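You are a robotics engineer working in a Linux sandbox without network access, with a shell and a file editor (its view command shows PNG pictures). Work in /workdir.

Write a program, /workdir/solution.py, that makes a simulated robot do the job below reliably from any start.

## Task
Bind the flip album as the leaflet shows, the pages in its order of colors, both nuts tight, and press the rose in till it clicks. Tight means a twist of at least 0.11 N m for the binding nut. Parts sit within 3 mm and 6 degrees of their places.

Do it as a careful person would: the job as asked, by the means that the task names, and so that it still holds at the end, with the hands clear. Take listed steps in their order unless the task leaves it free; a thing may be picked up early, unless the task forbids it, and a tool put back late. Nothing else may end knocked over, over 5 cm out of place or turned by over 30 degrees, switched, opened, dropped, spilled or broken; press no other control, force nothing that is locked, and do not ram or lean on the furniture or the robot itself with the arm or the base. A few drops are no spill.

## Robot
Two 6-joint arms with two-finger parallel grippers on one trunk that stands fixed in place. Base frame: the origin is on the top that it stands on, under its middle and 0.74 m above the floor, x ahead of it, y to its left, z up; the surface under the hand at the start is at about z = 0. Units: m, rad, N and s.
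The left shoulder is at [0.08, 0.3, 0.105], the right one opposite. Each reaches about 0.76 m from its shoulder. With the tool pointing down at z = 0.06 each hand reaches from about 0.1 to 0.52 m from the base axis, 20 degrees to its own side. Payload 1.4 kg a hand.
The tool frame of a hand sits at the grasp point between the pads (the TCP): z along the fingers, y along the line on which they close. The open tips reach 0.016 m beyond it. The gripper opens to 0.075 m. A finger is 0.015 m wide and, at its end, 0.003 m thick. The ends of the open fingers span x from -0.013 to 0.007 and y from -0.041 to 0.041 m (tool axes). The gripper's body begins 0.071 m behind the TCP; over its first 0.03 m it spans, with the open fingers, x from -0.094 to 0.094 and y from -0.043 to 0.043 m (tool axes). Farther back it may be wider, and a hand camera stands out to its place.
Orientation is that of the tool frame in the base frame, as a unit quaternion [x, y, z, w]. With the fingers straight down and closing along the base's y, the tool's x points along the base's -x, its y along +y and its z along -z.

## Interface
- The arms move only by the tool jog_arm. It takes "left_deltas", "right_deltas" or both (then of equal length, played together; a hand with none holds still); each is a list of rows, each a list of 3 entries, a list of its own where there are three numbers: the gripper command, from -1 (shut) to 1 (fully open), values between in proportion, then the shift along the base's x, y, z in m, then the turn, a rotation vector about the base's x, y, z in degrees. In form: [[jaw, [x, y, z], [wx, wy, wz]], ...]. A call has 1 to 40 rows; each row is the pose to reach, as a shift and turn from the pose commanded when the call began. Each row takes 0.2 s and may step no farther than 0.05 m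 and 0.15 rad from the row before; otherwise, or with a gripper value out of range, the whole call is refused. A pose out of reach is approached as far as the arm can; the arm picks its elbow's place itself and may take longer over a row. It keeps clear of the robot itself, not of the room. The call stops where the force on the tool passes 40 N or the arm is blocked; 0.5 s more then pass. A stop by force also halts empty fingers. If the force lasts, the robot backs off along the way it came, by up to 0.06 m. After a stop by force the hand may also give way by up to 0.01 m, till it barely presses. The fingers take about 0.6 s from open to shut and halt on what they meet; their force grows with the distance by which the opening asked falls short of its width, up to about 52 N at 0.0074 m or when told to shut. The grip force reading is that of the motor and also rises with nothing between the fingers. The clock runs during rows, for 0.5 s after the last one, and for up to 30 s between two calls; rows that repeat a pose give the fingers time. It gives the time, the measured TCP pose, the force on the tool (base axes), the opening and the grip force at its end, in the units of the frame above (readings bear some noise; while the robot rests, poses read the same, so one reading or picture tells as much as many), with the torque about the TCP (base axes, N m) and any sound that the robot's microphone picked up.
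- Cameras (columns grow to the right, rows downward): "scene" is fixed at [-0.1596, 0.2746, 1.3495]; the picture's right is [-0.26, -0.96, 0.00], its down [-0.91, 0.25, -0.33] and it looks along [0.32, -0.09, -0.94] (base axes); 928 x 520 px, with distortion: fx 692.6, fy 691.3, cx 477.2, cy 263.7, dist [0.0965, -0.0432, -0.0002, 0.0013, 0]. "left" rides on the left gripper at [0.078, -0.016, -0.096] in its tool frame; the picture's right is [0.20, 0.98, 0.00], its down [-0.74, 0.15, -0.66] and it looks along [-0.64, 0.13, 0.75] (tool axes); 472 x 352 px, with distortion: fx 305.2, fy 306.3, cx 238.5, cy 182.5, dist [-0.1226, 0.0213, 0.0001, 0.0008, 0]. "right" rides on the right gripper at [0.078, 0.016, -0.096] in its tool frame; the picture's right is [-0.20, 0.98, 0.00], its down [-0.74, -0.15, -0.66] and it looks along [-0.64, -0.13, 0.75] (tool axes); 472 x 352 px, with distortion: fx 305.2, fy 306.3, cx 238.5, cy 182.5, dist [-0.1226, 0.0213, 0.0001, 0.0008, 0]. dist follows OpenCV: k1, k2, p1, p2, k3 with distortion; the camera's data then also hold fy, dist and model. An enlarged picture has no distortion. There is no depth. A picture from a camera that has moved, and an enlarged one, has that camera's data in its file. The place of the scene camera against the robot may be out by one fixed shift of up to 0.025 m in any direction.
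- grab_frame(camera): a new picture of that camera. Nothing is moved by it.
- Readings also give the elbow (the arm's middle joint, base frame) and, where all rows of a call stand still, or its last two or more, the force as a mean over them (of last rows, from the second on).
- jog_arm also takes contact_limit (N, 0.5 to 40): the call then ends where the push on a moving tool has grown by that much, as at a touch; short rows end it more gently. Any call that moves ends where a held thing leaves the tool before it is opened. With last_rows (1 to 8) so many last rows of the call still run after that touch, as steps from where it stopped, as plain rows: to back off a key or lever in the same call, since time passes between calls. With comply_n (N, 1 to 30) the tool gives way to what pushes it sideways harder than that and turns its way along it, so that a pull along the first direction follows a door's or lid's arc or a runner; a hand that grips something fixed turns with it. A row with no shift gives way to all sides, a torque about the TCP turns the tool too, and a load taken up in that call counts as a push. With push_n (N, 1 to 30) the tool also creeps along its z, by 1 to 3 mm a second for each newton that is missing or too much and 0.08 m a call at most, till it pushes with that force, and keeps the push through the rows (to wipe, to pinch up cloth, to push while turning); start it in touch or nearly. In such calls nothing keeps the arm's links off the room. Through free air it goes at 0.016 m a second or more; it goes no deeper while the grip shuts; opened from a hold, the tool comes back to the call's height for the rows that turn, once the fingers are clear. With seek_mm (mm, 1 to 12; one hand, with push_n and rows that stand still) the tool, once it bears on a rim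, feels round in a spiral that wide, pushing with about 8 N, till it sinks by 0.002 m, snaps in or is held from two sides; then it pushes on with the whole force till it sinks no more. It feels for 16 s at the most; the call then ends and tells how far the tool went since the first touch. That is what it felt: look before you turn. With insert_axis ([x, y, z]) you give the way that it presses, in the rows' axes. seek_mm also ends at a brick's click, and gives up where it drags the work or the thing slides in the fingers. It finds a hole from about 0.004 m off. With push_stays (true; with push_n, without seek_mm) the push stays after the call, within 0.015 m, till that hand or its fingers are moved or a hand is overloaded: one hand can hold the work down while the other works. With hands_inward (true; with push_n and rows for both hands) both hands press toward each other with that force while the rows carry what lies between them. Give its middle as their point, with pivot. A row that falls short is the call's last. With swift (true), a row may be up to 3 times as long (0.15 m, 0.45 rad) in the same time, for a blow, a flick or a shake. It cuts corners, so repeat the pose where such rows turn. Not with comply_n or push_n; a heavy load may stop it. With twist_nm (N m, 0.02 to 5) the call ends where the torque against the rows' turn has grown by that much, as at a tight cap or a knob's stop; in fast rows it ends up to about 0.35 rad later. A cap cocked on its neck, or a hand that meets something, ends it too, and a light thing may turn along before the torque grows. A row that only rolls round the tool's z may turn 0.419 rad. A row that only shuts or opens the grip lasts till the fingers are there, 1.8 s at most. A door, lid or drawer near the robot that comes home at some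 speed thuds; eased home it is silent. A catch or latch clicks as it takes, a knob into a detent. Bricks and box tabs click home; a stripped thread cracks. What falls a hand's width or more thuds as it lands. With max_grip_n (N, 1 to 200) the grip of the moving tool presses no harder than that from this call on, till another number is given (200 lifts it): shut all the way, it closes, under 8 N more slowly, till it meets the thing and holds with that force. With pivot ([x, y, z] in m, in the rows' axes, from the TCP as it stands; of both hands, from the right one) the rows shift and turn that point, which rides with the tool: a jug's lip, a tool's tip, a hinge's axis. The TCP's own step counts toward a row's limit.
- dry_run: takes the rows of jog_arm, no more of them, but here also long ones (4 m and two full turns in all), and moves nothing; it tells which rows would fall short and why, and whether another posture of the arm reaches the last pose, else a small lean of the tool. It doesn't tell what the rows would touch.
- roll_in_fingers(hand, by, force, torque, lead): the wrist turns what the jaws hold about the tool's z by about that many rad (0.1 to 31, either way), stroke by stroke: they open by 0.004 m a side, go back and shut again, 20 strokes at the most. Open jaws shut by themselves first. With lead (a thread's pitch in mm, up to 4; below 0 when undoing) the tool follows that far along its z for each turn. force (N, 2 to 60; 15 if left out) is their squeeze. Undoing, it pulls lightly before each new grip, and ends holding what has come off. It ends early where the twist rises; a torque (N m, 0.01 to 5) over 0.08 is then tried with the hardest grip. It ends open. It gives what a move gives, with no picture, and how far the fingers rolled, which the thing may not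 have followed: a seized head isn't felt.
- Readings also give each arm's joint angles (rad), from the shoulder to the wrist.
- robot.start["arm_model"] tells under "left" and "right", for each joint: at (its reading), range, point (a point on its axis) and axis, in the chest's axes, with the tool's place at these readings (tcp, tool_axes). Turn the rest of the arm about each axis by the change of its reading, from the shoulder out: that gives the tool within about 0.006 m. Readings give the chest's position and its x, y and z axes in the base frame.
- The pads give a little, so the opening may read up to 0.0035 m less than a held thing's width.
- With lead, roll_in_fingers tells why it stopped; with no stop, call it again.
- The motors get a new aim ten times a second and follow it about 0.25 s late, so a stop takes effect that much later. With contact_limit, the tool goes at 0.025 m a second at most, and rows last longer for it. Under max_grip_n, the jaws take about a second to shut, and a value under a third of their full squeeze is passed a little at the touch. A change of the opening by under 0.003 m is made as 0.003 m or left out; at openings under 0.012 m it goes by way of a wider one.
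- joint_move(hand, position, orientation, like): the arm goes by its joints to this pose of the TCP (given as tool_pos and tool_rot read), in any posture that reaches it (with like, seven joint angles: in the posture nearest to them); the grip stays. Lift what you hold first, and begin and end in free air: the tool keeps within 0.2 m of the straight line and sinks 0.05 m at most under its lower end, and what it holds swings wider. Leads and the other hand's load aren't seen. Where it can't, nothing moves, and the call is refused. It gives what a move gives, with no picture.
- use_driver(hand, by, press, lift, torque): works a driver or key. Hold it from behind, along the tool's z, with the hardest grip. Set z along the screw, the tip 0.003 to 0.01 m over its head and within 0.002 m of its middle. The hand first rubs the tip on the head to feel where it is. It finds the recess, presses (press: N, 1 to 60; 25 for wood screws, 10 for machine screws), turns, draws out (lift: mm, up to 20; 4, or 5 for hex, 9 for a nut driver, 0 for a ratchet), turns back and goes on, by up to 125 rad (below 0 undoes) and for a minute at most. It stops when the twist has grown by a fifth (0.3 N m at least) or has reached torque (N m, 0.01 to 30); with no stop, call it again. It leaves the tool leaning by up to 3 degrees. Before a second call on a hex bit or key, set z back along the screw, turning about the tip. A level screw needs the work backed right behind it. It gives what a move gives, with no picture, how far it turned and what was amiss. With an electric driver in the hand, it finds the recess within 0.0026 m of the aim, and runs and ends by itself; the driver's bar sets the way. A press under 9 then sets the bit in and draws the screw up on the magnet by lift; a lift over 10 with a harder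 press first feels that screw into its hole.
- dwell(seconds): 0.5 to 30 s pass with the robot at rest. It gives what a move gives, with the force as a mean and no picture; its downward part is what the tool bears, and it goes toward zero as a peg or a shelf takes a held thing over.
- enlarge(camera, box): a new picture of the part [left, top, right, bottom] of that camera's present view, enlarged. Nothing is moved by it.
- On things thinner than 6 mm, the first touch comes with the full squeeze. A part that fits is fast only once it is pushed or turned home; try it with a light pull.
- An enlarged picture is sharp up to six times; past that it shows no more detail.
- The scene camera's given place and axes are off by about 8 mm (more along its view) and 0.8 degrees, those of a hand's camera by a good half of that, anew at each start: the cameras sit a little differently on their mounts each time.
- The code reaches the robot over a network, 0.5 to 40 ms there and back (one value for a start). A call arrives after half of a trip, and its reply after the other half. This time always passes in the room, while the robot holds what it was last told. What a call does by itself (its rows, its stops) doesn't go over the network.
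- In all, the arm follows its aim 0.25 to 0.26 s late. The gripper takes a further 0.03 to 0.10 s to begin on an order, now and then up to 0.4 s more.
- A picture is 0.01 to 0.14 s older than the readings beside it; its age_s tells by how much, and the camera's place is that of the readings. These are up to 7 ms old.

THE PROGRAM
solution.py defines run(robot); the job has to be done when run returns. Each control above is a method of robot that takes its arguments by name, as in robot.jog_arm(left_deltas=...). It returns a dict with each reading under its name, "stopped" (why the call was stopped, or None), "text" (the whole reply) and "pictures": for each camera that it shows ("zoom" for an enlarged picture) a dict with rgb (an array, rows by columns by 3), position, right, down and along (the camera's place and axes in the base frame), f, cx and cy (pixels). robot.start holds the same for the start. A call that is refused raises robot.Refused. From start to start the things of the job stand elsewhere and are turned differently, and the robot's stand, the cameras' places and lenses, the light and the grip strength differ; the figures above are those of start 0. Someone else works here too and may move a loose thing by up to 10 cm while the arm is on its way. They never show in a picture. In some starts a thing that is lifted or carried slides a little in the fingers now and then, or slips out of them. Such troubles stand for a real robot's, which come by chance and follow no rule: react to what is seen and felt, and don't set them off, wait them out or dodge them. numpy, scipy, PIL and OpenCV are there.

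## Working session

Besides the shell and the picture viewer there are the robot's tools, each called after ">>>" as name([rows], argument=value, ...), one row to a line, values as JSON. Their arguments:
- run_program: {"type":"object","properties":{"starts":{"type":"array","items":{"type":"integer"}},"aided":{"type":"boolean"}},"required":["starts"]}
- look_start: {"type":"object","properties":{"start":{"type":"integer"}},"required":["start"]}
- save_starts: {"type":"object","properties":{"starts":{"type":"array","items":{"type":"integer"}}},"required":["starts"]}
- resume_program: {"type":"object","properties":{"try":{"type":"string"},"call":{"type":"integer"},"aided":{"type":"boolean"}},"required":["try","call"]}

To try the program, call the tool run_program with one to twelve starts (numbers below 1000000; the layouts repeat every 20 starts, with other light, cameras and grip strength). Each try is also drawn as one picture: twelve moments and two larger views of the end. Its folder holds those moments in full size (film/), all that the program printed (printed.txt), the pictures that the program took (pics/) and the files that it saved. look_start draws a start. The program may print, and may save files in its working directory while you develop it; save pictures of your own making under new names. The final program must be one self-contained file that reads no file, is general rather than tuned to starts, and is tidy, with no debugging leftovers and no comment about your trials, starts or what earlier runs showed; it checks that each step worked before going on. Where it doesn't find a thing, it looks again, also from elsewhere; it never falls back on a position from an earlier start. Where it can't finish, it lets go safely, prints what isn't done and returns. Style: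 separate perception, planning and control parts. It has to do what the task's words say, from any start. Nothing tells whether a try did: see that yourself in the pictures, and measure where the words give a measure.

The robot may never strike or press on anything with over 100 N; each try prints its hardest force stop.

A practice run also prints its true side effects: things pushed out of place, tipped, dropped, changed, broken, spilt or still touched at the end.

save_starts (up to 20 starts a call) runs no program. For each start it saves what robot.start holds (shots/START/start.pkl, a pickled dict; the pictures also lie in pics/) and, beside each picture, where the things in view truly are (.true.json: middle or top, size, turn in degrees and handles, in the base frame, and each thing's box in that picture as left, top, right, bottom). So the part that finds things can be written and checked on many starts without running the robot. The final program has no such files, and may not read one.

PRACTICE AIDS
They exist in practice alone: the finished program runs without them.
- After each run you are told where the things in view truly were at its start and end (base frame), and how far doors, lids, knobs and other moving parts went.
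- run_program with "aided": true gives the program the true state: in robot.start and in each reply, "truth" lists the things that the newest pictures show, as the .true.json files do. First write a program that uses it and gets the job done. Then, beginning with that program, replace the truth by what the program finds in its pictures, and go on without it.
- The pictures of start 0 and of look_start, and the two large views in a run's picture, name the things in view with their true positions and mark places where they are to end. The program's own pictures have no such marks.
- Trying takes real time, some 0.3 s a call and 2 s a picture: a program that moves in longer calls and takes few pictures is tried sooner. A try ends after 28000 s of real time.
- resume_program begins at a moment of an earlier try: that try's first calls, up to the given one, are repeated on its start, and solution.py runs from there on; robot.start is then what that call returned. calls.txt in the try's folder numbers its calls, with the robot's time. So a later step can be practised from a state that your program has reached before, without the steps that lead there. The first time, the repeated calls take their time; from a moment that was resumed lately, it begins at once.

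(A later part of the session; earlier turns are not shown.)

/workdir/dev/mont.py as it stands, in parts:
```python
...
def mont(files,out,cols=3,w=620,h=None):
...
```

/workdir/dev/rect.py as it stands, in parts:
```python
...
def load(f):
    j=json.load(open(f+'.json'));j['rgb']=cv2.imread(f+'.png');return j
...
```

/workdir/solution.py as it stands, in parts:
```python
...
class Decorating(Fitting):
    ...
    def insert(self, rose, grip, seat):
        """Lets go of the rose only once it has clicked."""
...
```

>>> run_program(starts=[404,405,406,407,408,409,410,411,412,413,414,415], aided=false)

```text
start 404: the program ran to its end; ended at 1270 s after 1042 calls; force stops 0; side effects: none; picture: runs/078_start404/film.png
truly, at the start (base frame, m): back cover middle [0.142, 0.178, 0.03], turned 19.0 degrees; spacer strip middle [0.439, 0.256, 0.017], turned -1.0 degrees; album page middle [0.339, -0.017, 0.019], turned -91.0 degrees; spacer strip middle [0.439, 0.213, 0.017], turned -1.0 degrees; album page middle [0.261, 0.355, 0.019], turned -91.0 degrees; spacer strip middle [0.438, 0.17, 0.017], turned -1.0 degrees; album page middle [0.425, -0.019, 0.019], turned -91.0 degrees; spacer strip middle [0.437, 0.127, 0.017], turned -1.0 degrees; album page middle [0.433, 0.351, 0.019], turned -91.0 degrees; spacer strip middle [0.436, 0.084, 0.017], turned -1.0 degrees; album page middle [0.253, -0.015, 0.017], turned -91.0 degrees; front cover middle [0.347, 0.357, 0.017], turned -91.0 degrees; binding nut middle [0.105, -0.169, 0.009], turned 59.0 degrees; binding nut middle [0.285, -0.121, 0.015], turned 119.0 degrees; paper rose middle [0.359, 0.364, 0.029], turned 99.0 degrees; page rest middle [0.347, 0.357, 0.011], turned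 -91.0 degrees
truly, at the end (base frame, m): back cover middle [0.284, 0.169, 0.033], turned -133.0 degrees; spacer strip middle [0.3, 0.156, 0.012], turned -132.0 degrees; album page middle [0.282, 0.166, 0.017], turned -132.0 degrees; spacer strip middle [0.3, 0.156, 0.019], turned -133.0 degrees; album page middle [0.282, 0.167, 0.024], turned -133.0 degrees; spacer strip middle [0.299, 0.156, 0.026], turned -133.0 degrees; album page middle [0.282, 0.167, 0.031], turned -133.0 degrees; spacer strip middle [0.3, 0.156, 0.033], turned -133.0 degrees; album page middle [0.282, 0.166, 0.038], turned -132.0 degrees; spacer strip middle [0.299, 0.156, 0.04], turned -133.0 degrees; album page middle [0.282, 0.167, 0.043], turned -133.0 degrees; front cover middle [0.285, 0.17, 0.047], turned -133.0 degrees; binding nut middle [0.329, 0.189, 0.058], turned -54.0 degrees; binding nut middle [0.269, 0.123, 0.058], turned -48.0 degrees; paper rose middle [0.25, 0.147, 0.055], turned -51.0 degrees; page rest middle [0.347, 0.357, 0.011], turned -91.0 degrees
The album is bound, both nuts are tight and the rose has clicked in.

start 405: the program ran to its end; ended at 1213 s after 970 calls; force stops 0; side effects: none; picture: runs/078_start405/film.png
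truly, at the start (base frame, m): back cover middle [0.219, 0.189, 0.033], turned 104.0 degrees; spacer strip middle [0.428, 0.311, 0.017], turned 1.0 degrees; album page middle [0.336, 0.035, 0.019], turned -89.0 degrees; spacer strip middle [0.428, 0.268, 0.017], turned 1.0 degrees; album page middle [0.246, 0.404, 0.019], turned -89.0 degrees; spacer strip middle [0.429, 0.225, 0.017], turned 1.0 degrees; album page middle [0.422, 0.036, 0.019], turned -89.0 degrees; spacer strip middle [0.429, 0.182, 0.017], turned 1.0 degrees; album page middle [0.418, 0.406, 0.019], turned -89.0 degrees; spacer strip middle [0.43, 0.139, 0.017], turned 1.0 degrees; album page middle [0.25, 0.034, 0.017], turned -89.0 degrees; front cover middle [0.332, 0.409, 0.017], turned -89.0 degrees; binding nut middle [0.434, -0.069, 0.015], turned -70.0 degrees; paper rose middle [0.186, 0.472, 0.016], turned 177.0 degrees; spacer rest middle [0.429, 0.225, 0.011], turned -89.0 degrees; project board middle [0.469, 0.226, 0.003], turned -89.0 degrees
truly, at the end (base frame, m): back cover middle [0.265, 0.219, 0.033], turned -122.0 degrees; spacer strip middle [0.283, 0.208, 0.012], turned -122.0 degrees; album page middle [0.264, 0.216, 0.017], turned -121.0 degrees; album page middle [0.263, 0.216, 0.024], turned -121.0 degrees; spacer strip middle [0.283, 0.208, 0.026], turned -122.0 degrees; album page middle [0.263, 0.216, 0.031], turned -122.0 degrees; spacer strip middle [0.283, 0.208, 0.033], turned -122.0 degrees; album page middle [0.263, 0.216, 0.038], turned -122.0 degrees; spacer strip middle [0.283, 0.209, 0.04], turned -121.0 degrees; album page middle [0.264, 0.216, 0.043], turned -122.0 degrees; front cover middle [0.266, 0.219, 0.047], turned -122.0 degrees; binding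 nut middle [0.259, 0.17, 0.058], turned 71.0 degrees; binding nut middle [0.306, 0.247, 0.058], turned -25.0 degrees; paper rose middle [0.236, 0.19, 0.055], turned 2.0 degrees; spacer rest middle [0.429, 0.225, 0.011], turned -89.0 degrees; project board middle [0.469, 0.226, 0.003], turned -89.0 degrees
The album is bound, both nuts are tight and the rose has clicked in.

start 406: the program ran to its end; ended at 1186 s after 950 calls; force stops 0; side effects: none; picture: runs/078_start406/film.png
truly, at the start (base frame, m): back cover middle [0.162, 0.193, 0.031], turned -153.0 degrees; spacer strip middle [0.432, 0.257, 0.017], turned 0.0 degrees; album page middle [0.338, -0.018, 0.019], turned -90.0 degrees; spacer strip middle [0.432, 0.214, 0.017], turned 0.0 degrees; album page middle [0.25, 0.352, 0.019], turned -90.0 degrees; spacer strip middle [0.432, 0.171, 0.017], turned 0.0 degrees; album page middle [0.424, -0.018, 0.019], turned -90.0 degrees; spacer strip middle [0.432, 0.128, 0.017], turned 0.0 degrees; album page middle [0.422, 0.352, 0.019], turned -90.0 degrees; spacer strip middle [0.432, 0.085, 0.017], turned 0.0 degrees; front cover middle [0.336, 0.356, 0.017], turned -90.0 degrees; binding nut middle [0.225, -0.243, 0.011], turned -28.0 degrees; binding nut middle [0.353, -0.21, 0.015], turned 174.0 degrees; paper rose middle [0.34, 0.455, 0.016], turned -116.0 degrees; page rest middle [0.336, 0.356, 0.011], turned -90.0 degrees; spacer rest middle [0.432, 0.171, 0.011], turned -90.0 degrees
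truly, at the end (base frame, m): back cover middle [0.257, 0.181, 0.033], turned -137.0 degrees; spacer strip middle [0.27, 0.166, 0.012], turned -137.0 degrees; album page middle [0.254, 0.178, 0.017], turned -137.0 degrees; album page middle [0.254, 0.178, 0.024], turned -137.0 degrees; spacer strip middle [0.27, 0.166, 0.026], turned -137.0 degrees; album page middle [0.254, 0.179, 0.031], turned -137.0 degrees; spacer strip middle [0.27, 0.167, 0.033], turned -137.0 degrees; album page middle [0.254, 0.178, 0.038], turned -137.0 degrees; spacer strip middle [0.27, 0.166, 0.04], turned -137.0 degrees; album page middle [0.254, 0.178, 0.043], turned -137.0 degrees; front cover middle [0.257, 0.181, 0.047], turned -137.0 degrees; binding nut middle [0.304, 0.197, 0.058], turned -132.0 degrees; binding nut middle [0.237, 0.136, 0.058], turned 56.0 degrees; paper rose middle [0.221, 0.161, 0.055], turned 146.0 degrees; page rest middle [0.336, 0.356, 0.011], turned -90.0 degrees; spacer rest middle [0.432, 0.171, 0.011], turned -90.0 degrees
The album is bound, both nuts are tight and the rose has clicked in.

start 407: the program ran to its end; ended at 1206 s after 966 calls; force stops 0; side effects: none; picture: runs/078_start407/film.png
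truly, at the start (base frame, m): spacer strip middle [0.424, 0.26, 0.017], turned 0.0 degrees; album page middle [0.328, -0.015, 0.019], turned -90.0 degrees; spacer strip middle [0.424, 0.217, 0.017], turned 0.0 degrees; album page middle [0.243, 0.355, 0.019], turned -90.0 degrees; spacer strip middle [0.424, 0.174, 0.017], turned 0.0 degrees; album page middle [0.414, -0.015, 0.019], turned -90.0 degrees; spacer strip middle [0.424, 0.131, 0.017], turned 0.0 degrees; album page middle [0.415, 0.355, 0.019], turned -90.0 degrees; spacer strip middle [0.424, 0.088, 0.017], turned 0.0 degrees; album page middle [0.242, -0.015, 0.017], turned -90.0 degrees; front cover middle [0.329, 0.359, 0.017], turned -90.0 degrees; binding nut middle [0.381, -0.146, 0.015], turned -55.0 degrees; binding nut middle [0.185, -0.165, 0.015], turned -35.0 degrees; paper rose middle [0.493, 0.383, 0.016], turned -131.0 degrees; page rest middle [0.329, 0.359, 0.011], turned -90.0 degrees; spacer rest middle [0.424, 0.174, 0.011], turned -90.0 degrees
truly, at the end (base frame, m): back cover middle [0.262, 0.177, 0.033], turned -132.0 degrees; spacer strip middle [0.278, 0.164, 0.012], turned -132.0 degrees; album page middle [0.259, 0.175, 0.017], turned -132.0 degrees; spacer strip middle [0.277, 0.164, 0.019], turned -132.0 degrees; album page middle [0.26, 0.174, 0.024], turned -132.0 degrees; spacer strip middle [0.277, 0.164, 0.026], turned -132.0 degrees; album page middle [0.259, 0.174, 0.031], turned -132.0 degrees; spacer strip middle [0.277, 0.164, 0.033], turned -132.0 degrees; album page middle [0.259, 0.175, 0.038], turned -132.0 degrees; spacer strip middle [0.277, 0.164, 0.04], turned -132.0 degrees; album page middle [0.259, 0.175, 0.043], turned -132.0 degrees; front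 cover middle [0.262, 0.178, 0.047], turned -132.0 degrees; binding nut middle [0.247, 0.13, 0.058], turned -112.0 degrees; binding nut middle [0.307, 0.197, 0.058], turned -87.0 degrees; paper rose middle [0.228, 0.155, 0.055], turned 24.0 degrees; page rest middle [0.329, 0.359, 0.011], turned -90.0 degrees
The album is bound, both nuts are tight and the rose has clicked in.

start 408: the program ran to its end; ended at 1130 s after 965 calls; force stops 0; side effects: none; picture: runs/078_start408/film.png
truly, at the start (base frame, m): back cover middle [0.215, 0.177, 0.033], turned 5.0 degrees; spacer strip middle [0.385, 0.306, 0.017], turned 0.0 degrees; album page middle [0.29, 0.031, 0.019], turned -90.0 degrees; spacer strip middle [0.385, 0.263, 0.017], turned 0.0 degrees; album page middle [0.204, 0.401, 0.019], turned -90.0 degrees; spacer strip middle [0.385, 0.22, 0.017], turned 0.0 degrees; album page middle [0.376, 0.031, 0.019], turned -90.0 degrees; spacer strip middle [0.385, 0.177, 0.017], turned 0.0 degrees; album page middle [0.376, 0.401, 0.019], turned -90.0 degrees; spacer strip middle [0.385, 0.134, 0.017], turned 0.0 degrees; album page middle [0.204, 0.031, 0.017], turned -90.0 degrees; front cover middle [0.29, 0.405, 0.017], turned -90.0 degrees; binding nut middle [0.143, -0.144, 0.015], turned -127.0 degrees; binding nut middle [0.107, -0.056, 0.009], turned 64.0 degrees; paper rose middle [0.144, 0.462, 0.016], turned -54.0 degrees; spacer rest middle [0.385, 0.22, 0.011], turned -90.0 degrees
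truly, at the end (base frame, m): back cover middle [0.224, 0.214, 0.033], turned -126.0 degrees; spacer strip middle [0.241, 0.202, 0.012], turned -126.0 degrees; album page middle [0.222, 0.211, 0.017], turned -126.0 degrees; spacer strip middle [0.24, 0.202, 0.019], turned -126.0 degrees; album page middle [0.222, 0.211, 0.024], turned -126.0 degrees; spacer strip middle [0.241, 0.203, 0.026], turned -126.0 degrees; album page middle [0.221, 0.211, 0.031], turned -126.0 degrees; spacer strip middle [0.241, 0.203, 0.033], turned -126.0 degrees; album page middle [0.221, 0.212, 0.038], turned -126.0 degrees; spacer strip middle [0.24, 0.204, 0.04], turned -126.0 degrees; album page middle [0.222, 0.211, 0.043], turned -126.0 degrees; front cover middle [0.224, 0.215, 0.047], turned -126.0 degrees; binding nut middle [0.214, 0.166, 0.058], turned 156.0 degrees; binding nut middle [0.267, 0.239, 0.058], turned 15.0 degrees; paper rose middle [0.192, 0.189, 0.055], turned 110.0 degrees; spacer rest middle [0.385, 0.22, 0.011], turned -90.0 degrees
The album is bound, both nuts are tight and the rose has clicked in.

start 409: the program ran to its end; ended at 1278 s after 1000 calls; force stops 0; side effects: none; picture: runs/078_start409/film.png
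truly, at the start (base frame, m): back cover middle [0.265, 0.217, 0.033], turned -57.0 degrees; spacer strip middle [0.44, 0.301, 0.017], turned -1.0 degrees; album page middle [0.342, 0.027, 0.019], turned -91.0 degrees; spacer strip middle [0.44, 0.258, 0.017], turned -1.0 degrees; album page middle [0.26, 0.398, 0.019], turned -91.0 degrees; spacer strip middle [0.439, 0.215, 0.017], turned -1.0 degrees; album page middle [0.428, 0.026, 0.019], turned -91.0 degrees; spacer strip middle [0.439, 0.172, 0.017], turned -1.0 degrees; album page middle [0.432, 0.396, 0.019], turned -91.0 degrees; spacer strip middle [0.438, 0.129, 0.017], turned -1.0 degrees; album page middle [0.256, 0.028, 0.017], turned -91.0 degrees; front cover middle [0.346, 0.401, 0.017], turned -91.0 degrees; binding nut middle [0.1, -0.025, 0.009], turned 0.0 degrees; binding nut middle [0.284, -0.069, 0.015], turned 15.0 degrees; paper rose middle [0.323, 0.648, 0.011], turned 58.0 degrees; spacer rest middle [0.439, 0.215, 0.011], turned -91.0 degrees
truly, at the end (base frame, m): back cover middle [0.282, 0.215, 0.033], turned -117.0 degrees; spacer strip middle [0.301, 0.206, 0.012], turned -117.0 degrees; album page middle [0.281, 0.212, 0.017], turned -117.0 degrees; spacer strip middle [0.301, 0.206, 0.019], turned -117.0 degrees; album page middle [0.28, 0.212, 0.024], turned -117.0 degrees; spacer strip middle [0.3, 0.207, 0.026], turned -118.0 degrees; album page middle [0.28, 0.212, 0.031], turned -117.0 degrees; spacer strip middle [0.3, 0.206, 0.033], turned -117.0 degrees; album page middle [0.281, 0.212, 0.038], turned -117.0 degrees; spacer strip middle [0.3, 0.206, 0.04], turned -117.0 degrees; album page middle [0.281, 0.212, 0.043], turned -117.0 degrees; front cover middle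 [0.283, 0.216, 0.047], turned -117.0 degrees; binding nut middle [0.321, 0.246, 0.058], turned -48.0 degrees; binding nut middle [0.279, 0.166, 0.058], turned -69.0 degrees; paper rose middle [0.256, 0.185, 0.055], turned 68.0 degrees; spacer rest middle [0.439, 0.215, 0.011], turned -91.0 degrees
The album is bound, both nuts are tight and the rose has clicked in.

start 410: the program ran to its end; ended at 1135 s after 876 calls; force stops 0; side effects: none; picture: runs/078_start410/film.png
truly, at the start (base frame, m): back cover middle [0.18, 0.143, 0.032], turned 148.0 degrees; spacer strip middle [0.435, 0.256, 0.017], turned 0.0 degrees; album page middle [0.34, -0.019, 0.019], turned -90.0 degrees; spacer strip middle [0.435, 0.213, 0.017], turned 0.0 degrees; album page middle [0.254, 0.351, 0.019], turned -90.0 degrees; spacer strip middle [0.435, 0.17, 0.017], turned 0.0 degrees; album page middle [0.426, -0.019, 0.019], turned -90.0 degrees; spacer strip middle [0.435, 0.127, 0.017], turned 0.0 degrees; album page middle [0.426, 0.351, 0.019], turned -90.0 degrees; spacer strip middle [0.435, 0.084, 0.017], turned 0.0 degrees; album page middle [0.254, -0.019, 0.017], turned -90.0 degrees; front cover middle [0.34, 0.355, 0.017], turned -90.0 degrees; binding nut middle [0.205, -0.211, 0.015], turned -21.0 degrees; binding nut middle [0.141, -0.092, 0.009], turned -31.0 degrees; paper rose middle [0.224, 0.481, 0.016], turned -125.0 degrees; page rest middle [0.34, 0.355, 0.011], turned -90.0 degrees
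truly, at the end (base frame, m): back cover middle [0.26, 0.171, 0.033], turned -132.0 degrees; spacer strip middle [0.275, 0.158, 0.012], turned -132.0 degrees; album page middle [0.257, 0.169, 0.017], turned -132.0 degrees; spacer strip middle [0.275, 0.158, 0.019], turned -132.0 degrees; album page middle [0.257, 0.169, 0.024], turned -132.0 degrees; spacer strip middle [0.275, 0.158, 0.026], turned -132.0 degrees; album page middle [0.257, 0.169, 0.031], turned -132.0 degrees; spacer strip middle [0.275, 0.158, 0.033], turned -132.0 degrees; album page middle [0.257, 0.169, 0.038], turned -132.0 degrees; spacer strip middle [0.275, 0.158, 0.04], turned -132.0 degrees; album page middle [0.257, 0.169, 0.043], turned -132.0 degrees; front cover middle [0.26, 0.172, 0.047], turned -132.0 degrees; binding nut middle [0.244, 0.125, 0.058], turned -168.0 degrees; binding nut middle [0.305, 0.191, 0.058], turned -94.0 degrees; paper rose middle [0.226, 0.149, 0.055], turned 56.0 degrees; page rest middle [0.34, 0.355, 0.011], turned -90.0 degrees
The album is bound, both nuts are tight and the rose has clicked in.

start 411: the program ran to its end; ended at 1261 s after 999 calls; force stops 0; side effects: none; picture: runs/078_start411/film.png
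truly, at the start (base frame, m): back cover middle [0.176, 0.191, 0.031], turned -28.0 degrees; spacer strip middle [0.446, 0.251, 0.017], turned -1.0 degrees; album page middle [0.345, -0.021, 0.019], turned -91.0 degrees; spacer strip middle [0.445, 0.208, 0.017], turned -1.0 degrees; album page middle [0.268, 0.351, 0.019], turned -91.0 degrees; spacer strip middle [0.444, 0.165, 0.017], turned -1.0 degrees; album page middle [0.431, -0.023, 0.019], turned -91.0 degrees; spacer strip middle [0.443, 0.122, 0.017], turned -1.0 degrees; album page middle [0.44, 0.346, 0.019], turned -91.0 degrees; spacer strip middle [0.442, 0.079, 0.017], turned -1.0 degrees; album page middle [0.259, -0.019, 0.017], turned -91.0 degrees; front cover middle [0.354, 0.353, 0.017], turned -91.0 degrees; binding nut middle [0.28, -0.2, 0.015], turned -23.0 degrees; binding nut middle [0.201, -0.19, 0.015], turned 76.0 degrees; page rest middle [0.354, 0.353, 0.011], turned -91.0 degrees; spacer rest middle [0.444, 0.165, 0.011], turned -91.0 degrees
truly, at the end (base frame, m): back cover middle [0.271, 0.168, 0.033], turned -133.0 degrees; spacer strip middle [0.286, 0.155, 0.012], turned -133.0 degrees; album page middle [0.268, 0.166, 0.017], turned -133.0 degrees; spacer strip middle [0.286, 0.155, 0.019], turned 47.0 degrees; album page middle [0.268, 0.166, 0.024], turned -133.0 degrees; spacer strip middle [0.286, 0.155, 0.026], turned 47.0 degrees; album page middle [0.268, 0.166, 0.031], turned -133.0 degrees; spacer strip middle [0.286, 0.155, 0.033], turned 47.0 degrees; album page middle [0.268, 0.165, 0.038], turned -133.0 degrees; spacer strip middle [0.285, 0.155, 0.04], turned -133.0 degrees; album page middle [0.269, 0.165, 0.043], turned -133.0 degrees; front cover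 middle [0.271, 0.169, 0.047], turned -133.0 degrees; binding nut middle [0.255, 0.122, 0.058], turned -153.0 degrees; binding nut middle [0.316, 0.187, 0.058], turned -44.0 degrees; paper rose middle [0.237, 0.147, 0.055], turned 151.0 degrees; page rest middle [0.354, 0.352, 0.011], turned -91.0 degrees
The album is bound, both nuts are tight and the rose has clicked in.

start 412: the program ran to its end; ended at 1251 s after 983 calls; force stops 0; side effects: none; picture: runs/078_start412/film.png
truly, at the start (base frame, m): back cover middle [0.278, 0.164, 0.033], turned -72.0 degrees; spacer strip middle [0.443, 0.248, 0.017], turned -1.0 degrees; spacer strip middle [0.442, 0.205, 0.017], turned -1.0 degrees; album page middle [0.264, 0.347, 0.019], turned -91.0 degrees; spacer strip middle [0.441, 0.162, 0.017], turned -1.0 degrees; album page middle [0.428, -0.027, 0.019], turned -91.0 degrees; spacer strip middle [0.44, 0.119, 0.017], turned -1.0 degrees; album page middle [0.436, 0.343, 0.019], turned -91.0 degrees; spacer strip middle [0.439, 0.076, 0.017], turned -1.0 degrees; album page middle [0.256, -0.023, 0.017], turned -91.0 degrees; front cover middle [0.35, 0.349, 0.017], turned -91.0 degrees; binding nut middle [0.313, -0.169, 0.015], turned -33.0 degrees; binding nut middle [0.207, -0.183, 0.015], turned -75.0 degrees; paper rose middle [0.336, 0.432, 0.016], turned -133.0 degrees; page rest middle [0.35, 0.349, 0.011], turned -91.0 degrees; spacer rest middle [0.441, 0.162, 0.011], turned -91.0 degrees
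truly, at the end (base frame, m): back cover middle [0.274, 0.168, 0.033], turned -134.0 degrees; spacer strip middle [0.289, 0.154, 0.012], turned -133.0 degrees; album page middle [0.272, 0.165, 0.017], turned -134.0 degrees; spacer strip middle [0.29, 0.154, 0.019], turned -134.0 degrees; album page middle [0.272, 0.166, 0.024], turned -134.0 degrees; spacer strip middle [0.29, 0.154, 0.026], turned -134.0 degrees; album page middle [0.272, 0.166, 0.031], turned -134.0 degrees; spacer strip middle [0.289, 0.155, 0.033], turned -134.0 degrees; album page middle [0.272, 0.166, 0.038], turned -134.0 degrees; spacer strip middle [0.289, 0.155, 0.04], turned -133.0 degrees; album page middle [0.272, 0.166, 0.043], turned -134.0 degrees; front cover middle [0.275, 0.168, 0.047], turned -134.0 degrees; binding nut middle [0.258, 0.122, 0.058], turned -173.0 degrees; binding nut middle [0.32, 0.187, 0.058], turned 153.0 degrees; paper rose middle [0.24, 0.146, 0.055], turned 98.0 degrees; page rest middle [0.35, 0.349, 0.011], turned -91.0 degrees
The album is bound, both nuts are tight and the rose has clicked in.

start 413: the program ran to its end; ended at 1422 s after 1090 calls; force stops 0; side effects: none; picture: runs/078_start413/film.png
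truly, at the start (base frame, m): back cover middle [0.282, 0.216, 0.033], turned 4.0 degrees; spacer strip middle [0.435, 0.256, 0.017], turned 0.0 degrees; album page middle [0.34, -0.019, 0.019], turned -90.0 degrees; spacer strip middle [0.435, 0.213, 0.017], turned 0.0 degrees; album page middle [0.254, 0.351, 0.019], turned -90.0 degrees; spacer strip middle [0.435, 0.17, 0.017], turned 0.0 degrees; album page middle [0.426, -0.019, 0.019], turned -90.0 degrees; spacer strip middle [0.435, 0.127, 0.017], turned 0.0 degrees; album page middle [0.426, 0.351, 0.019], turned -90.0 degrees; spacer strip middle [0.435, 0.084, 0.017], turned 0.0 degrees; album page middle [0.254, -0.019, 0.017], turned -90.0 degrees; front cover middle [0.34, 0.355, 0.017], turned -90.0 degrees; binding nut middle [0.231, -0.119, 0.015], turned -79.0 degrees; binding nut middle [0.249, -0.207, 0.015], turned 144.0 degrees; paper rose middle [0.274, 0.559, 0.016], turned -23.0 degrees; page rest middle [0.34, 0.355, 0.011], turned -90.0 degrees
truly, at the end (base frame, m): back cover middle [0.276, 0.167, 0.033], turned -133.0 degrees; spacer strip middle [0.291, 0.153, 0.012], turned -133.0 degrees; album page middle [0.274, 0.164, 0.017], turned -133.0 degrees; spacer strip middle [0.292, 0.153, 0.019], turned -133.0 degrees; album page middle [0.274, 0.164, 0.024], turned -133.0 degrees; album page middle [0.274, 0.164, 0.031], turned -133.0 degrees; spacer strip middle [0.291, 0.153, 0.033], turned -133.0 degrees; album page middle [0.274, 0.164, 0.038], turned -133.0 degrees; spacer strip middle [0.291, 0.153, 0.04], turned -133.0 degrees; album page middle [0.274, 0.164, 0.043], turned -133.0 degrees; front cover middle [0.277, 0.167, 0.047], turned -134.0 degrees; binding nut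 middle [0.322, 0.186, 0.058], turned -3.0 degrees; binding nut middle [0.26, 0.12, 0.058], turned -12.0 degrees; paper rose middle [0.242, 0.145, 0.055], turned -64.0 degrees; page rest middle [0.34, 0.355, 0.011], turned -90.0 degrees; spacer rest middle [0.435, 0.17, 0.011], turned -90.0 degrees
The album is bound, both nuts are tight and the rose has clicked in.

start 414: the program ran to its end; ended at 1311 s after 1046 calls; force stops 0; side effects: none; picture: runs/078_start414/film.png
truly, at the start (base frame, m): spacer strip middle [0.435, 0.156, 0.017], turned 0.0 degrees; album page middle [0.34, -0.119, 0.019], turned -90.0 degrees; spacer strip middle [0.435, 0.113, 0.017], turned 0.0 degrees; album page middle [0.254, 0.251, 0.019], turned -90.0 degrees; spacer strip middle [0.435, 0.07, 0.017], turned 0.0 degrees; album page middle [0.426, -0.119, 0.019], turned -90.0 degrees; spacer strip middle [0.435, 0.027, 0.017], turned 0.0 degrees; album page middle [0.426, 0.251, 0.019], turned -90.0 degrees; spacer strip middle [0.435, -0.016, 0.017], turned 0.0 degrees; album page middle [0.254, -0.119, 0.017], turned -90.0 degrees; front cover middle [0.34, 0.255, 0.017], turned -90.0 degrees; binding nut middle [0.182, -0.182, 0.009], turned -157.0 degrees; binding nut middle [0.515, -0.34, 0.011], turned -168.0 degrees; paper rose middle [0.336, 0.399, 0.016], turned -123.0 degrees; page rest middle [0.34, 0.255, 0.011], turned -90.0 degrees; rose holder middle [0.3, 0.385, 0.013], turned -90.0 degrees
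truly, at the end (base frame, m): back cover middle [0.272, 0.071, 0.033], turned -140.0 degrees; spacer strip middle [0.285, 0.056, 0.012], turned -140.0 degrees; album page middle [0.268, 0.069, 0.017], turned -140.0 degrees; spacer strip middle [0.285, 0.055, 0.019], turned -140.0 degrees; album page middle [0.269, 0.069, 0.024], turned -140.0 degrees; spacer strip middle [0.285, 0.056, 0.026], turned -140.0 degrees; album page middle [0.27, 0.069, 0.031], turned -140.0 degrees; album page middle [0.269, 0.069, 0.038], turned -140.0 degrees; spacer strip middle [0.285, 0.057, 0.04], turned -140.0 degrees; album page middle [0.269, 0.069, 0.043], turned -140.0 degrees; front cover middle [0.272, 0.071, 0.047], turned -140.0 degrees; binding nut middle [0.319, 0.085, 0.058], turned 73.0 degrees; binding nut middle [0.25, 0.027, 0.058], turned 85.0 degrees; paper rose middle [0.235, 0.053, 0.055], turned 91.0 degrees; page rest middle [0.34, 0.255, 0.011], turned -90.0 degrees; rose holder middle [0.299, 0.385, 0.013], turned -90.0 degrees
The album is bound, both nuts are tight and the rose has clicked in.

start 415: the program ran to its end; ended at 1220 s after 930 calls; force stops 0; side effects: none; picture: runs/078_start415/film.png
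truly, at the start (base frame, m): back cover middle [0.222, 0.134, 0.033], turned 149.0 degrees; spacer strip middle [0.39, 0.207, 0.017], turned 1.0 degrees; album page middle [0.299, -0.07, 0.019], turned -89.0 degrees; spacer strip middle [0.39, 0.164, 0.017], turned 1.0 degrees; album page middle [0.207, 0.299, 0.019], turned -89.0 degrees; spacer strip middle [0.391, 0.121, 0.017], turned 1.0 degrees; album page middle [0.385, -0.069, 0.019], turned -89.0 degrees; spacer strip middle [0.392, 0.078, 0.017], turned 1.0 degrees; album page middle [0.379, 0.301, 0.019], turned -89.0 degrees; spacer strip middle [0.392, 0.035, 0.017], turned 1.0 degrees; album page middle [0.213, -0.071, 0.017], turned -89.0 degrees; front cover middle [0.293, 0.304, 0.017], turned -89.0 degrees; binding nut middle [0.337, -0.177, 0.015], turned 13.0 degrees; binding nut middle [0.022, -0.109, 0.009], turned 41.0 degrees; paper rose middle [0.303, 0.418, 0.016], turned 142.0 degrees; page rest middle [0.293, 0.304, 0.011], turned -89.0 degrees
truly, at the end (base frame, m): back cover middle [0.221, 0.123, 0.033], turned -146.0 degrees; spacer strip middle [0.232, 0.106, 0.012], turned -146.0 degrees; album page middle [0.217, 0.121, 0.017], turned -146.0 degrees; spacer strip middle [0.232, 0.106, 0.019], turned -146.0 degrees; album page middle [0.217, 0.121, 0.024], turned -146.0 degrees; spacer strip middle [0.232, 0.106, 0.026], turned -146.0 degrees; album page middle [0.217, 0.121, 0.031], turned -146.0 degrees; spacer strip middle [0.232, 0.106, 0.033], turned -146.0 degrees; album page middle [0.218, 0.121, 0.038], turned -146.0 degrees; spacer strip middle [0.232, 0.107, 0.04], turned -146.0 degrees; album page middle [0.218, 0.121, 0.043], turned -146.0 degrees; front cover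 middle [0.221, 0.124, 0.047], turned -146.0 degrees; binding nut middle [0.195, 0.081, 0.058], turned -130.0 degrees; binding nut middle [0.269, 0.132, 0.058], turned -82.0 degrees; paper rose middle [0.182, 0.11, 0.055], turned -31.0 degrees; page rest middle [0.293, 0.304, 0.011], turned -89.0 degrees
The album is bound, both nuts are tight and the rose has clicked in.
```

```bash
cd /workdir; cmp solution.py bak/final_078.py && echo same-as-tried; ls runs/078_start404; head -5 runs/078_start404/calls.txt | cut -c1-250; tail -3 runs/078_start404/calls.txt | cut -c1-250; for s in $(seq 404 415); do d=runs/078_start$s; echo "$s left-tool:$(grep -c 'left the tool' $d/calls.txt) thud:$(grep -ci thud $d/calls.txt) crack:$(grep -ci crack $d/calls.txt) snap:$(grep -ci snap $d/calls.txt) | $(cat $d/printed.txt | tr '\n' ' ' | cut -c1-200)"; done; cat dev/mont.py
python3 - <<'EOF'
import sys,glob,os,cv2
sys.path.insert(0,'/workdir/dev')
from mont import mont
ims=[]
for s in range(404,416):
    f=sorted(glob.glob(f'/workdir/runs/078_start{s}/pics/*_left.png'),key=lambda f:int(os.path.basename(f).split('_')[0]))[-1]
    im=cv2.imread(f);cv2.putText(im,str(s),(5,25),0,.8,(0,255,255),2);ims.append(im)
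mont(ims,'/workdir/v/a.png',4,460)
EOF
```

```text
same-as-tried
calls.txt
film
film.png
pics
printed.txt
solution.py
1 0.1 s dry_run
2 1.6 s jog_arm
3 1.6 s grab_frame
4 1.6 s dry_run
5 3.7 s jog_arm
1040 1265.5 s jog_arm
1041 1265.5 s dry_run
1042 1269.8 s jog_arm
404 left-tool:0 thud:0 crack:0 snap:0 | The album is bound, both nuts are tight and the rose has clicked in. 
405 left-tool:0 thud:0 crack:0 snap:0 | The album is bound, both nuts are tight and the rose has clicked in. 
406 left-tool:0 thud:0 crack:0 snap:0 | The album is bound, both nuts are tight and the rose has clicked in. 
407 left-tool:0 thud:0 crack:0 snap:0 | The album is bound, both nuts are tight and the rose has clicked in. 
408 left-tool:0 thud:0 crack:0 snap:0 | The album is bound, both nuts are tight and the rose has clicked in. 
409 left-tool:0 thud:0 crack:0 snap:0 | The album is bound, both nuts are tight and the rose has clicked in. 
410 left-tool:0 thud:0 crack:0 snap:0 | The album is bound, both nuts are tight and the rose has clicked in. 
411 left-tool:0 thud:0 crack:0 snap:0 | The album is bound, both nuts are tight and the rose has clicked in. 
412 left-tool:0 thud:0 crack:0 snap:0 | The album is bound, both nuts are tight and the rose has clicked in. 
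413 left-tool:0 thud:0 crack:0 snap:0 | The album is bound, both nuts are tight and the rose has clicked in. 
414 left-tool:0 thud:0 crack:0 snap:0 | The album is bound, both nuts are tight and the rose has clicked in. 
415 left-tool:0 thud:0 crack:0 snap:0 | The album is bound, both nuts are tight and the rose has clicked in. 
import sys, cv2, numpy as np, os
def mont(files,out,cols=3,w=620,h=None):
    ims=[cv2.imread(f) if isinstance(f,str) else f for f in files]
    ims=[cv2.resize(i,(w,int(w*i.shape[0]/i.shape[1])),interpolation=cv2.INTER_CUBIC if w>i.shape[1] else cv2.INTER_AREA) for i in ims]
    h=max(i.shape[0] for i in ims);rows=(len(ims)+cols-1)//cols
    M=np.zeros((rows*h,cols*w,3),np.uint8)
    for k,i in enumerate(ims):
        if isinstance(files[k],str): cv2.putText(i,os.path.basename(files[k])[:-4],(4,16),0,0.5,(0,255,255),1)
        M[k//cols*h:k//cols*h+i.shape[0],k%cols*w:k%cols*w+w]=i
    cv2.imwrite(out,M)
if __name__=='__main__': mont(sys.argv[4:],sys.argv[1],int(sys.argv[2]),int(sys.argv[3]))
```

View /workdir/runs/078_start413/film.png

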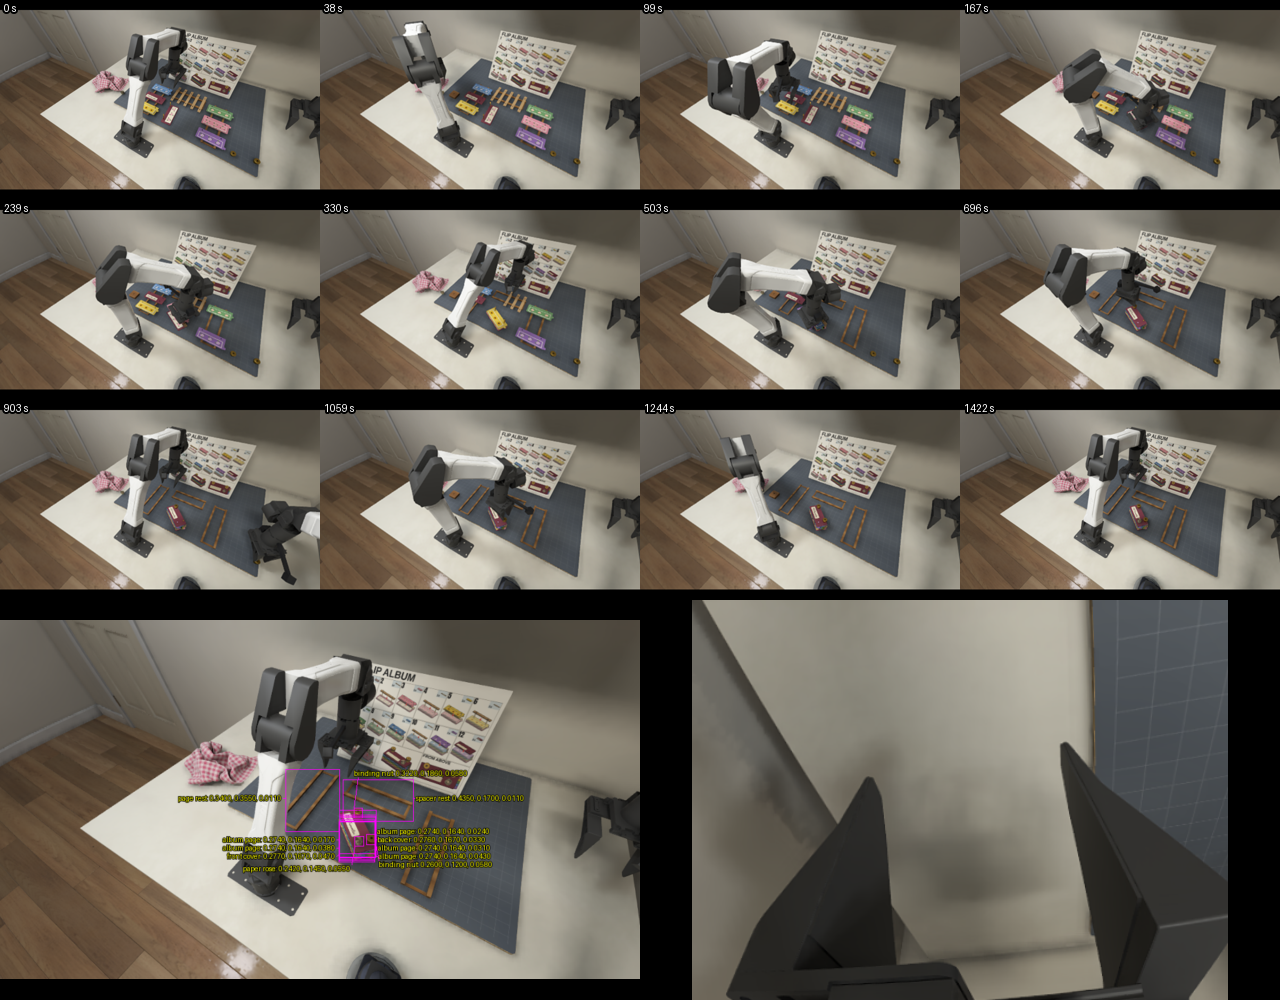

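View /workdir/v/a.png

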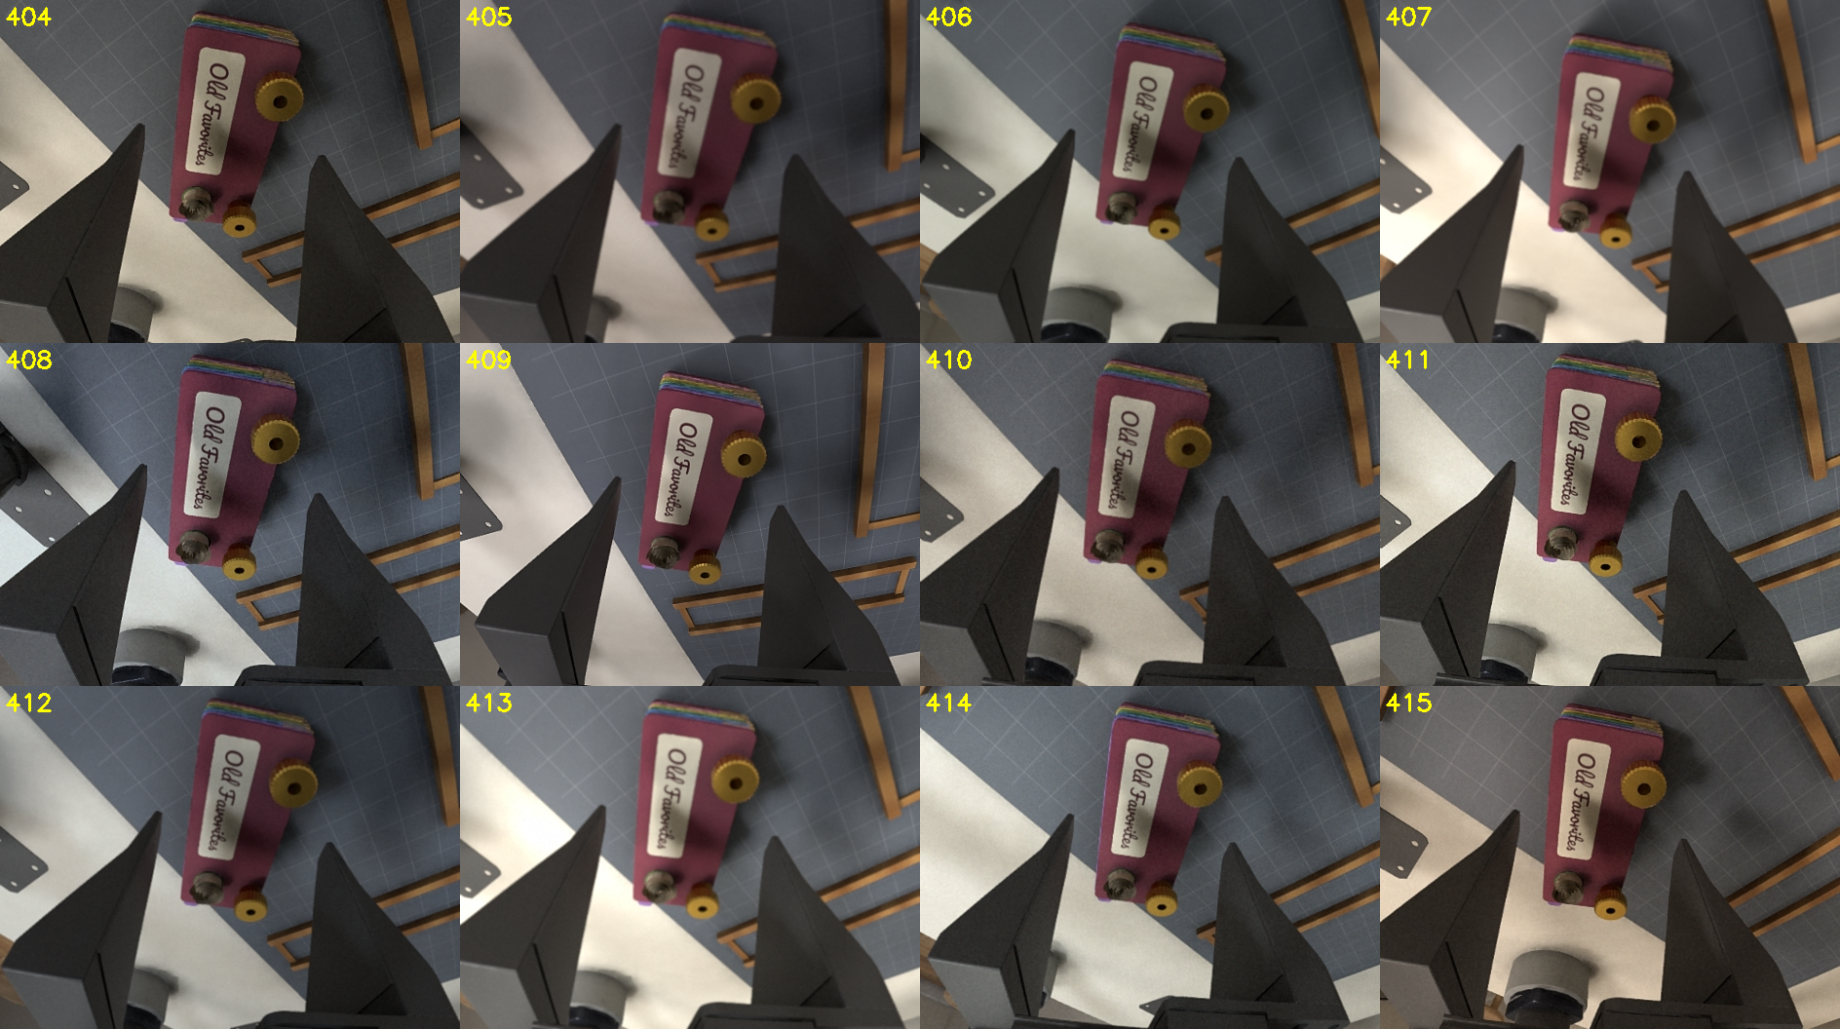

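```bash
cd /workdir; cat runs/078_start4*/calls.txt | cut -d' ' -f4- | sort | uniq -c | sort -rn | head; ls runs/078_start413/pics | head -8; for s in $(seq 404 415); do echo $s $(ls runs/078_start$s/pics/*.png | wc -l); done; cat runs/078_start413/pics/$(ls runs/078_start413/pics | grep json | sed -n 60p); cat src/g_control.py | sed -n 1,60p
```

```text
   7628 jog_arm
   1943 dry_run
   1768 grab_frame
    478 enlarge
000_left.json
000_left.png
000_right.json
000_right.png
000_scene.json
000_scene.png
003_left.json
003_left.png
404 191
405 172
406 185
407 198
408 170
409 217
410 163
411 195
412 193
413 219
414 192
415 187
{"position": [0.3023, 0.4323, 0.1194], "right": [-0.6852, 0.7278, -0.0257], "down": [0.5095, 0.5042, 0.6974], "along": [0.5204, 0.4648, -0.7163], "f": 588.6, "cx": 245.5, "cy": 228.0, "age_s": 0.033}# ----------------------------------------------------------------------------------------------- control

class Arm:
    """Moves one arm by its calibrated model, makes up for the friction of its joints and takes its pictures."""

    LAG = np.array([5, 9, 12, 7, 8, 7]) * 1e-3
    GIVE = 0.9 * MM

    def __init__(self, robot, side):
        self.robot, self.side = robot, side
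        self.chain, self.sounds = CalibratedChain(robot.start, side), []
        self.note(robot.start)
        self.given_mount = inverse(self.reading) @ View(robot.start["pictures"][side]).reported
        self.mount, self.gains = self.given_mount, np.ones(3, np.float32)
        self.aim, self.goal, self.sense, self.doubt = self.reading, self.joints, np.zeros(6), 0.9
        self.jaw, self.held, self.parked = FULL_OPENING, None, True
        self.views = weakref.WeakSet()

    def note(self, reply):
        self.reply = reply
        self.reading = pose(Rotation.from_quat(reply[self.side + "_tool_rot"]).as_matrix(), reply[self.side + "_tool_pos"])
        coarse = np.array(reply[self.side + "_joint angles"])[Chain.USED]
        self.joints = 0.3 * coarse + 0.7 * self.chain.plain.nearest(self.reading, coarse, spare=-0.2)[0]
        self.opening = reply[self.side + "_opening"]
        self.sounds += [str(reply["heard"])] if reply.get("heard") else []
        self.force, self.torque = (np.array(reply[self.side + name]) for name in ("_wrist_force", "_wrist_torque"))

    @property
    def hand(self):
        return self.chain.hand(self.joints)

    def look(self):
        return self.adopt(View(self.robot.grab_frame(camera=self.side)["pictures"][self.side]))

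    def look_closely(self, view, target, size):
        """An enlarged picture of what lies round a point that the present view shows."""
        whole = np.array([view.width, view.height])
        half = whole / 2 * np.clip(size * view.focal[1] / view.height / apply(inverse(view.camera), target)[2], 1 / 6, 0.7)
        low = np.clip(view.project(target) - half, 0, whole - 2 * half)
        box = [int(value) for value in (*low, *(low + 2 * half))]
        return self.adopt(View(self.robot.enlarge(camera=self.side, box=box)["pictures"]["zoom"]))

    def adopt(self, view):
        view.joints, view.opening = self.joints, self.opening
        self.views.add(view)
        self.update(view)
        return view

    def update(self, view):
        view.camera, view.image = self.chain.hand(view.joints) @ self.mount, view.rgb * self.gains
        view.hide_fingers(self.mount)

    def commands(self, path, pace=1):
        """Poses that lead each joint by its lag, close enough together to be rows."""
        poses = [self.aim]
        for joints in path:
            step = joints - self.goal
            self.sense = np.where(np.abs(step) > 0.0012, np.sign(step), self.sense)
            self.goal = joints
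            last, target = poses[-1], self.chain.plain.hand(joints + self.LAG * self.sense)
```

```bash
cd /workdir; cat > dev/t75.py <<'EOF'
import sys,glob,os,json,numpy as np
for s in range(404,416):
    F=sorted(glob.glob(f'/workdir/runs/078_start{s}/pics/*.json'),key=lambda f:int(os.path.basename(f).split('_')[0]))
    out=[]
    for f in F:
        b=os.path.basename(f)[:-5];n,c=b.split('_')
        if c in('zoom','scene') or int(n)<90: continue
        d=json.load(open(f));p=np.array(d['position']);a=np.array(d['along'])
        out.append((int(n),c[0],p))
    print(s,' '.join(f"{n}{c}" for n,c,p in out if p[2]>0.195))
EOF
python3 dev/t75.py
```

```text
404 90r 96r 101r 110l 119r 124r 131l 135l 167l 576r 611r 702l 714l 725l 735l 747l 757l 769l 786l 803l 820l 842l 862l 900l 922l 933l 944l 954l 964l 974l 985l 1001l 1017l 1034l 1093l
405 90r 96r 101r 109l 115l 123r 128r 135l 143l 559l 576l 621l 632l 655l 665l 753l 807l 818l 830l 859l 895l 1017l
406 90r 96r 101r 107r 112r 119l 469r 500r 524l 527l 530l 556l 572l 588l 666l 758r 789r 807l 840l 851l 872l 893l
407 90r 96r 101r 107r 112r 119l 505l 516l 527l 537l 549l 560l 576l 593l 632l 677l 839l 843l 855l 865l 875l 887l 898l 908l 941l 977l 1014l
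408 90r 96r 101r 108r 113r 120r 126l 131l 137l 142l 149l 156l 642l 653l 663l 675l 686l 697l 707l 723l 739l 844l 856l 866l 878l 888l 898l 915l 931l 948l
409 90r 96r 101r 105r 110r 117l 455l 566l 577l 587l 598l 610l 621l 631l 648l 664l 679l 742l 752l 763l 774l 785l 796l 807l 823l 839l 856l 879l 888l 928l 953l 957l 987l 1016l
410 90r 96r 101r 107r 114r 121l 484l 500l 534l 545l 557l 567l 578l 589l 605l 623l 640l 669r 698r 718l 747l 758l 768l 780l 790l 800l 832l 848l
411 90r 96r 101r 107r 114r 123l 497r 529r 547l 564l 580l 612l 633l 645l 656l 749r 774r 793l 796l 799l 834l 850l 883l 894l 905l 918l 929l 940l
412 90r 96r 101r 107r 112r 119l 434l 506r 538r 575l 587l 597l 609l 619l 631l 641l 658l 678l 695l 726r 753r 847l 857l 868l 878l 888l 899l 910l 926l 944l 960l 991l
413 90r 96r 101r 109l 115l 123r 130r 137l 536r 540r 570r 611l 622l 634l 645l 655l 667l 677l 693l 710l 726l 756r 784r 825l 829l 840l 852l 865l 875l 888l 898l 913l 929l 946l 968l 1020l 1027l 1031l 1055l 1103l 1141l
414 90r 96r 101r 107r 112r 119l 580r 614r 633l 650l 683l 694l 705l 716l 727l 739l 818r 846r 865l 882l 898l 928l 938l 950l 961l 973l 983l
415 90r 96r 101r 105r 112r 117r 122l 127l 132l 143r 151l 481r 510r 528l 556l 567l 579l 590l 600l 611l 686l 691r 719r 738l 754l 770l 780l 792l 803l 813l 824l 894l 943l 977l
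```

```bash
cd /workdir; cat > dev/t76.py <<'EOF'
import sys,glob,os,json,numpy as np,cv2
sys.path.insert(0,'/workdir/dev')
from mont import mont
def pics(s):
    F=sorted(glob.glob(f'/workdir/runs/078_start{s}/pics/*.png'),key=lambda f:int(os.path.basename(f).split('_')[0]))
    return [(int(os.path.basename(f).split('_')[0]),f) for f in F if 'zoom' not in f and 'scene' not in f]
if __name__=='__main__':
    s,lo,hi,cols,w=map(int,sys.argv[1:6]);ims=[]
    for n,f in pics(s):
        if lo<=n<=hi:
            im=cv2.imread(f);cv2.putText(im,str(n),(5,45),0,1.6,(0,255,255),4);ims.append(im)
    mont(ims,sys.argv[6],cols,w);print(len(ims))
EOF
python3 dev/t76.py 413 137 600 12 150 v/a.png; awk '$2>300 && $2<345' runs/078_start413/calls.txt | tr '\n' ';'
```

```text
80
259 300.3 s jog_arm;260 301.8 s jog_arm;261 304.2 s jog_arm;262 304.2 s grab_frame;263 305.5 s jog_arm;264 305.6 s dry_run;265 309.1 s jog_arm;266 309.1 s grab_frame;267 310.9 s jog_arm;268 311.8 s jog_arm;269 313.0 s jog_arm;270 313.9 s jog_arm;271 315.0 s jog_arm;272 316.0 s jog_arm;273 317.5 s jog_arm;274 317.5 s grab_frame;275 319.9 s jog_arm;276 321.4 s jog_arm;277 323.2 s jog_arm;278 323.2 s dry_run;279 324.3 s jog_arm;280 324.4 s grab_frame;281 324.8 s dry_run;282 329.8 s jog_arm;283 329.8 s grab_frame;284 331.2 s jog_arm;285 332.1 s jog_arm;286 333.4 s jog_arm;287 334.2 s jog_arm;288 336.7 s jog_arm;289 336.7 s grab_frame;290 338.1 s jog_arm;291 338.1 s dry_run;292 343.3 s jog_arm;293 343.3 s grab_frame;
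```

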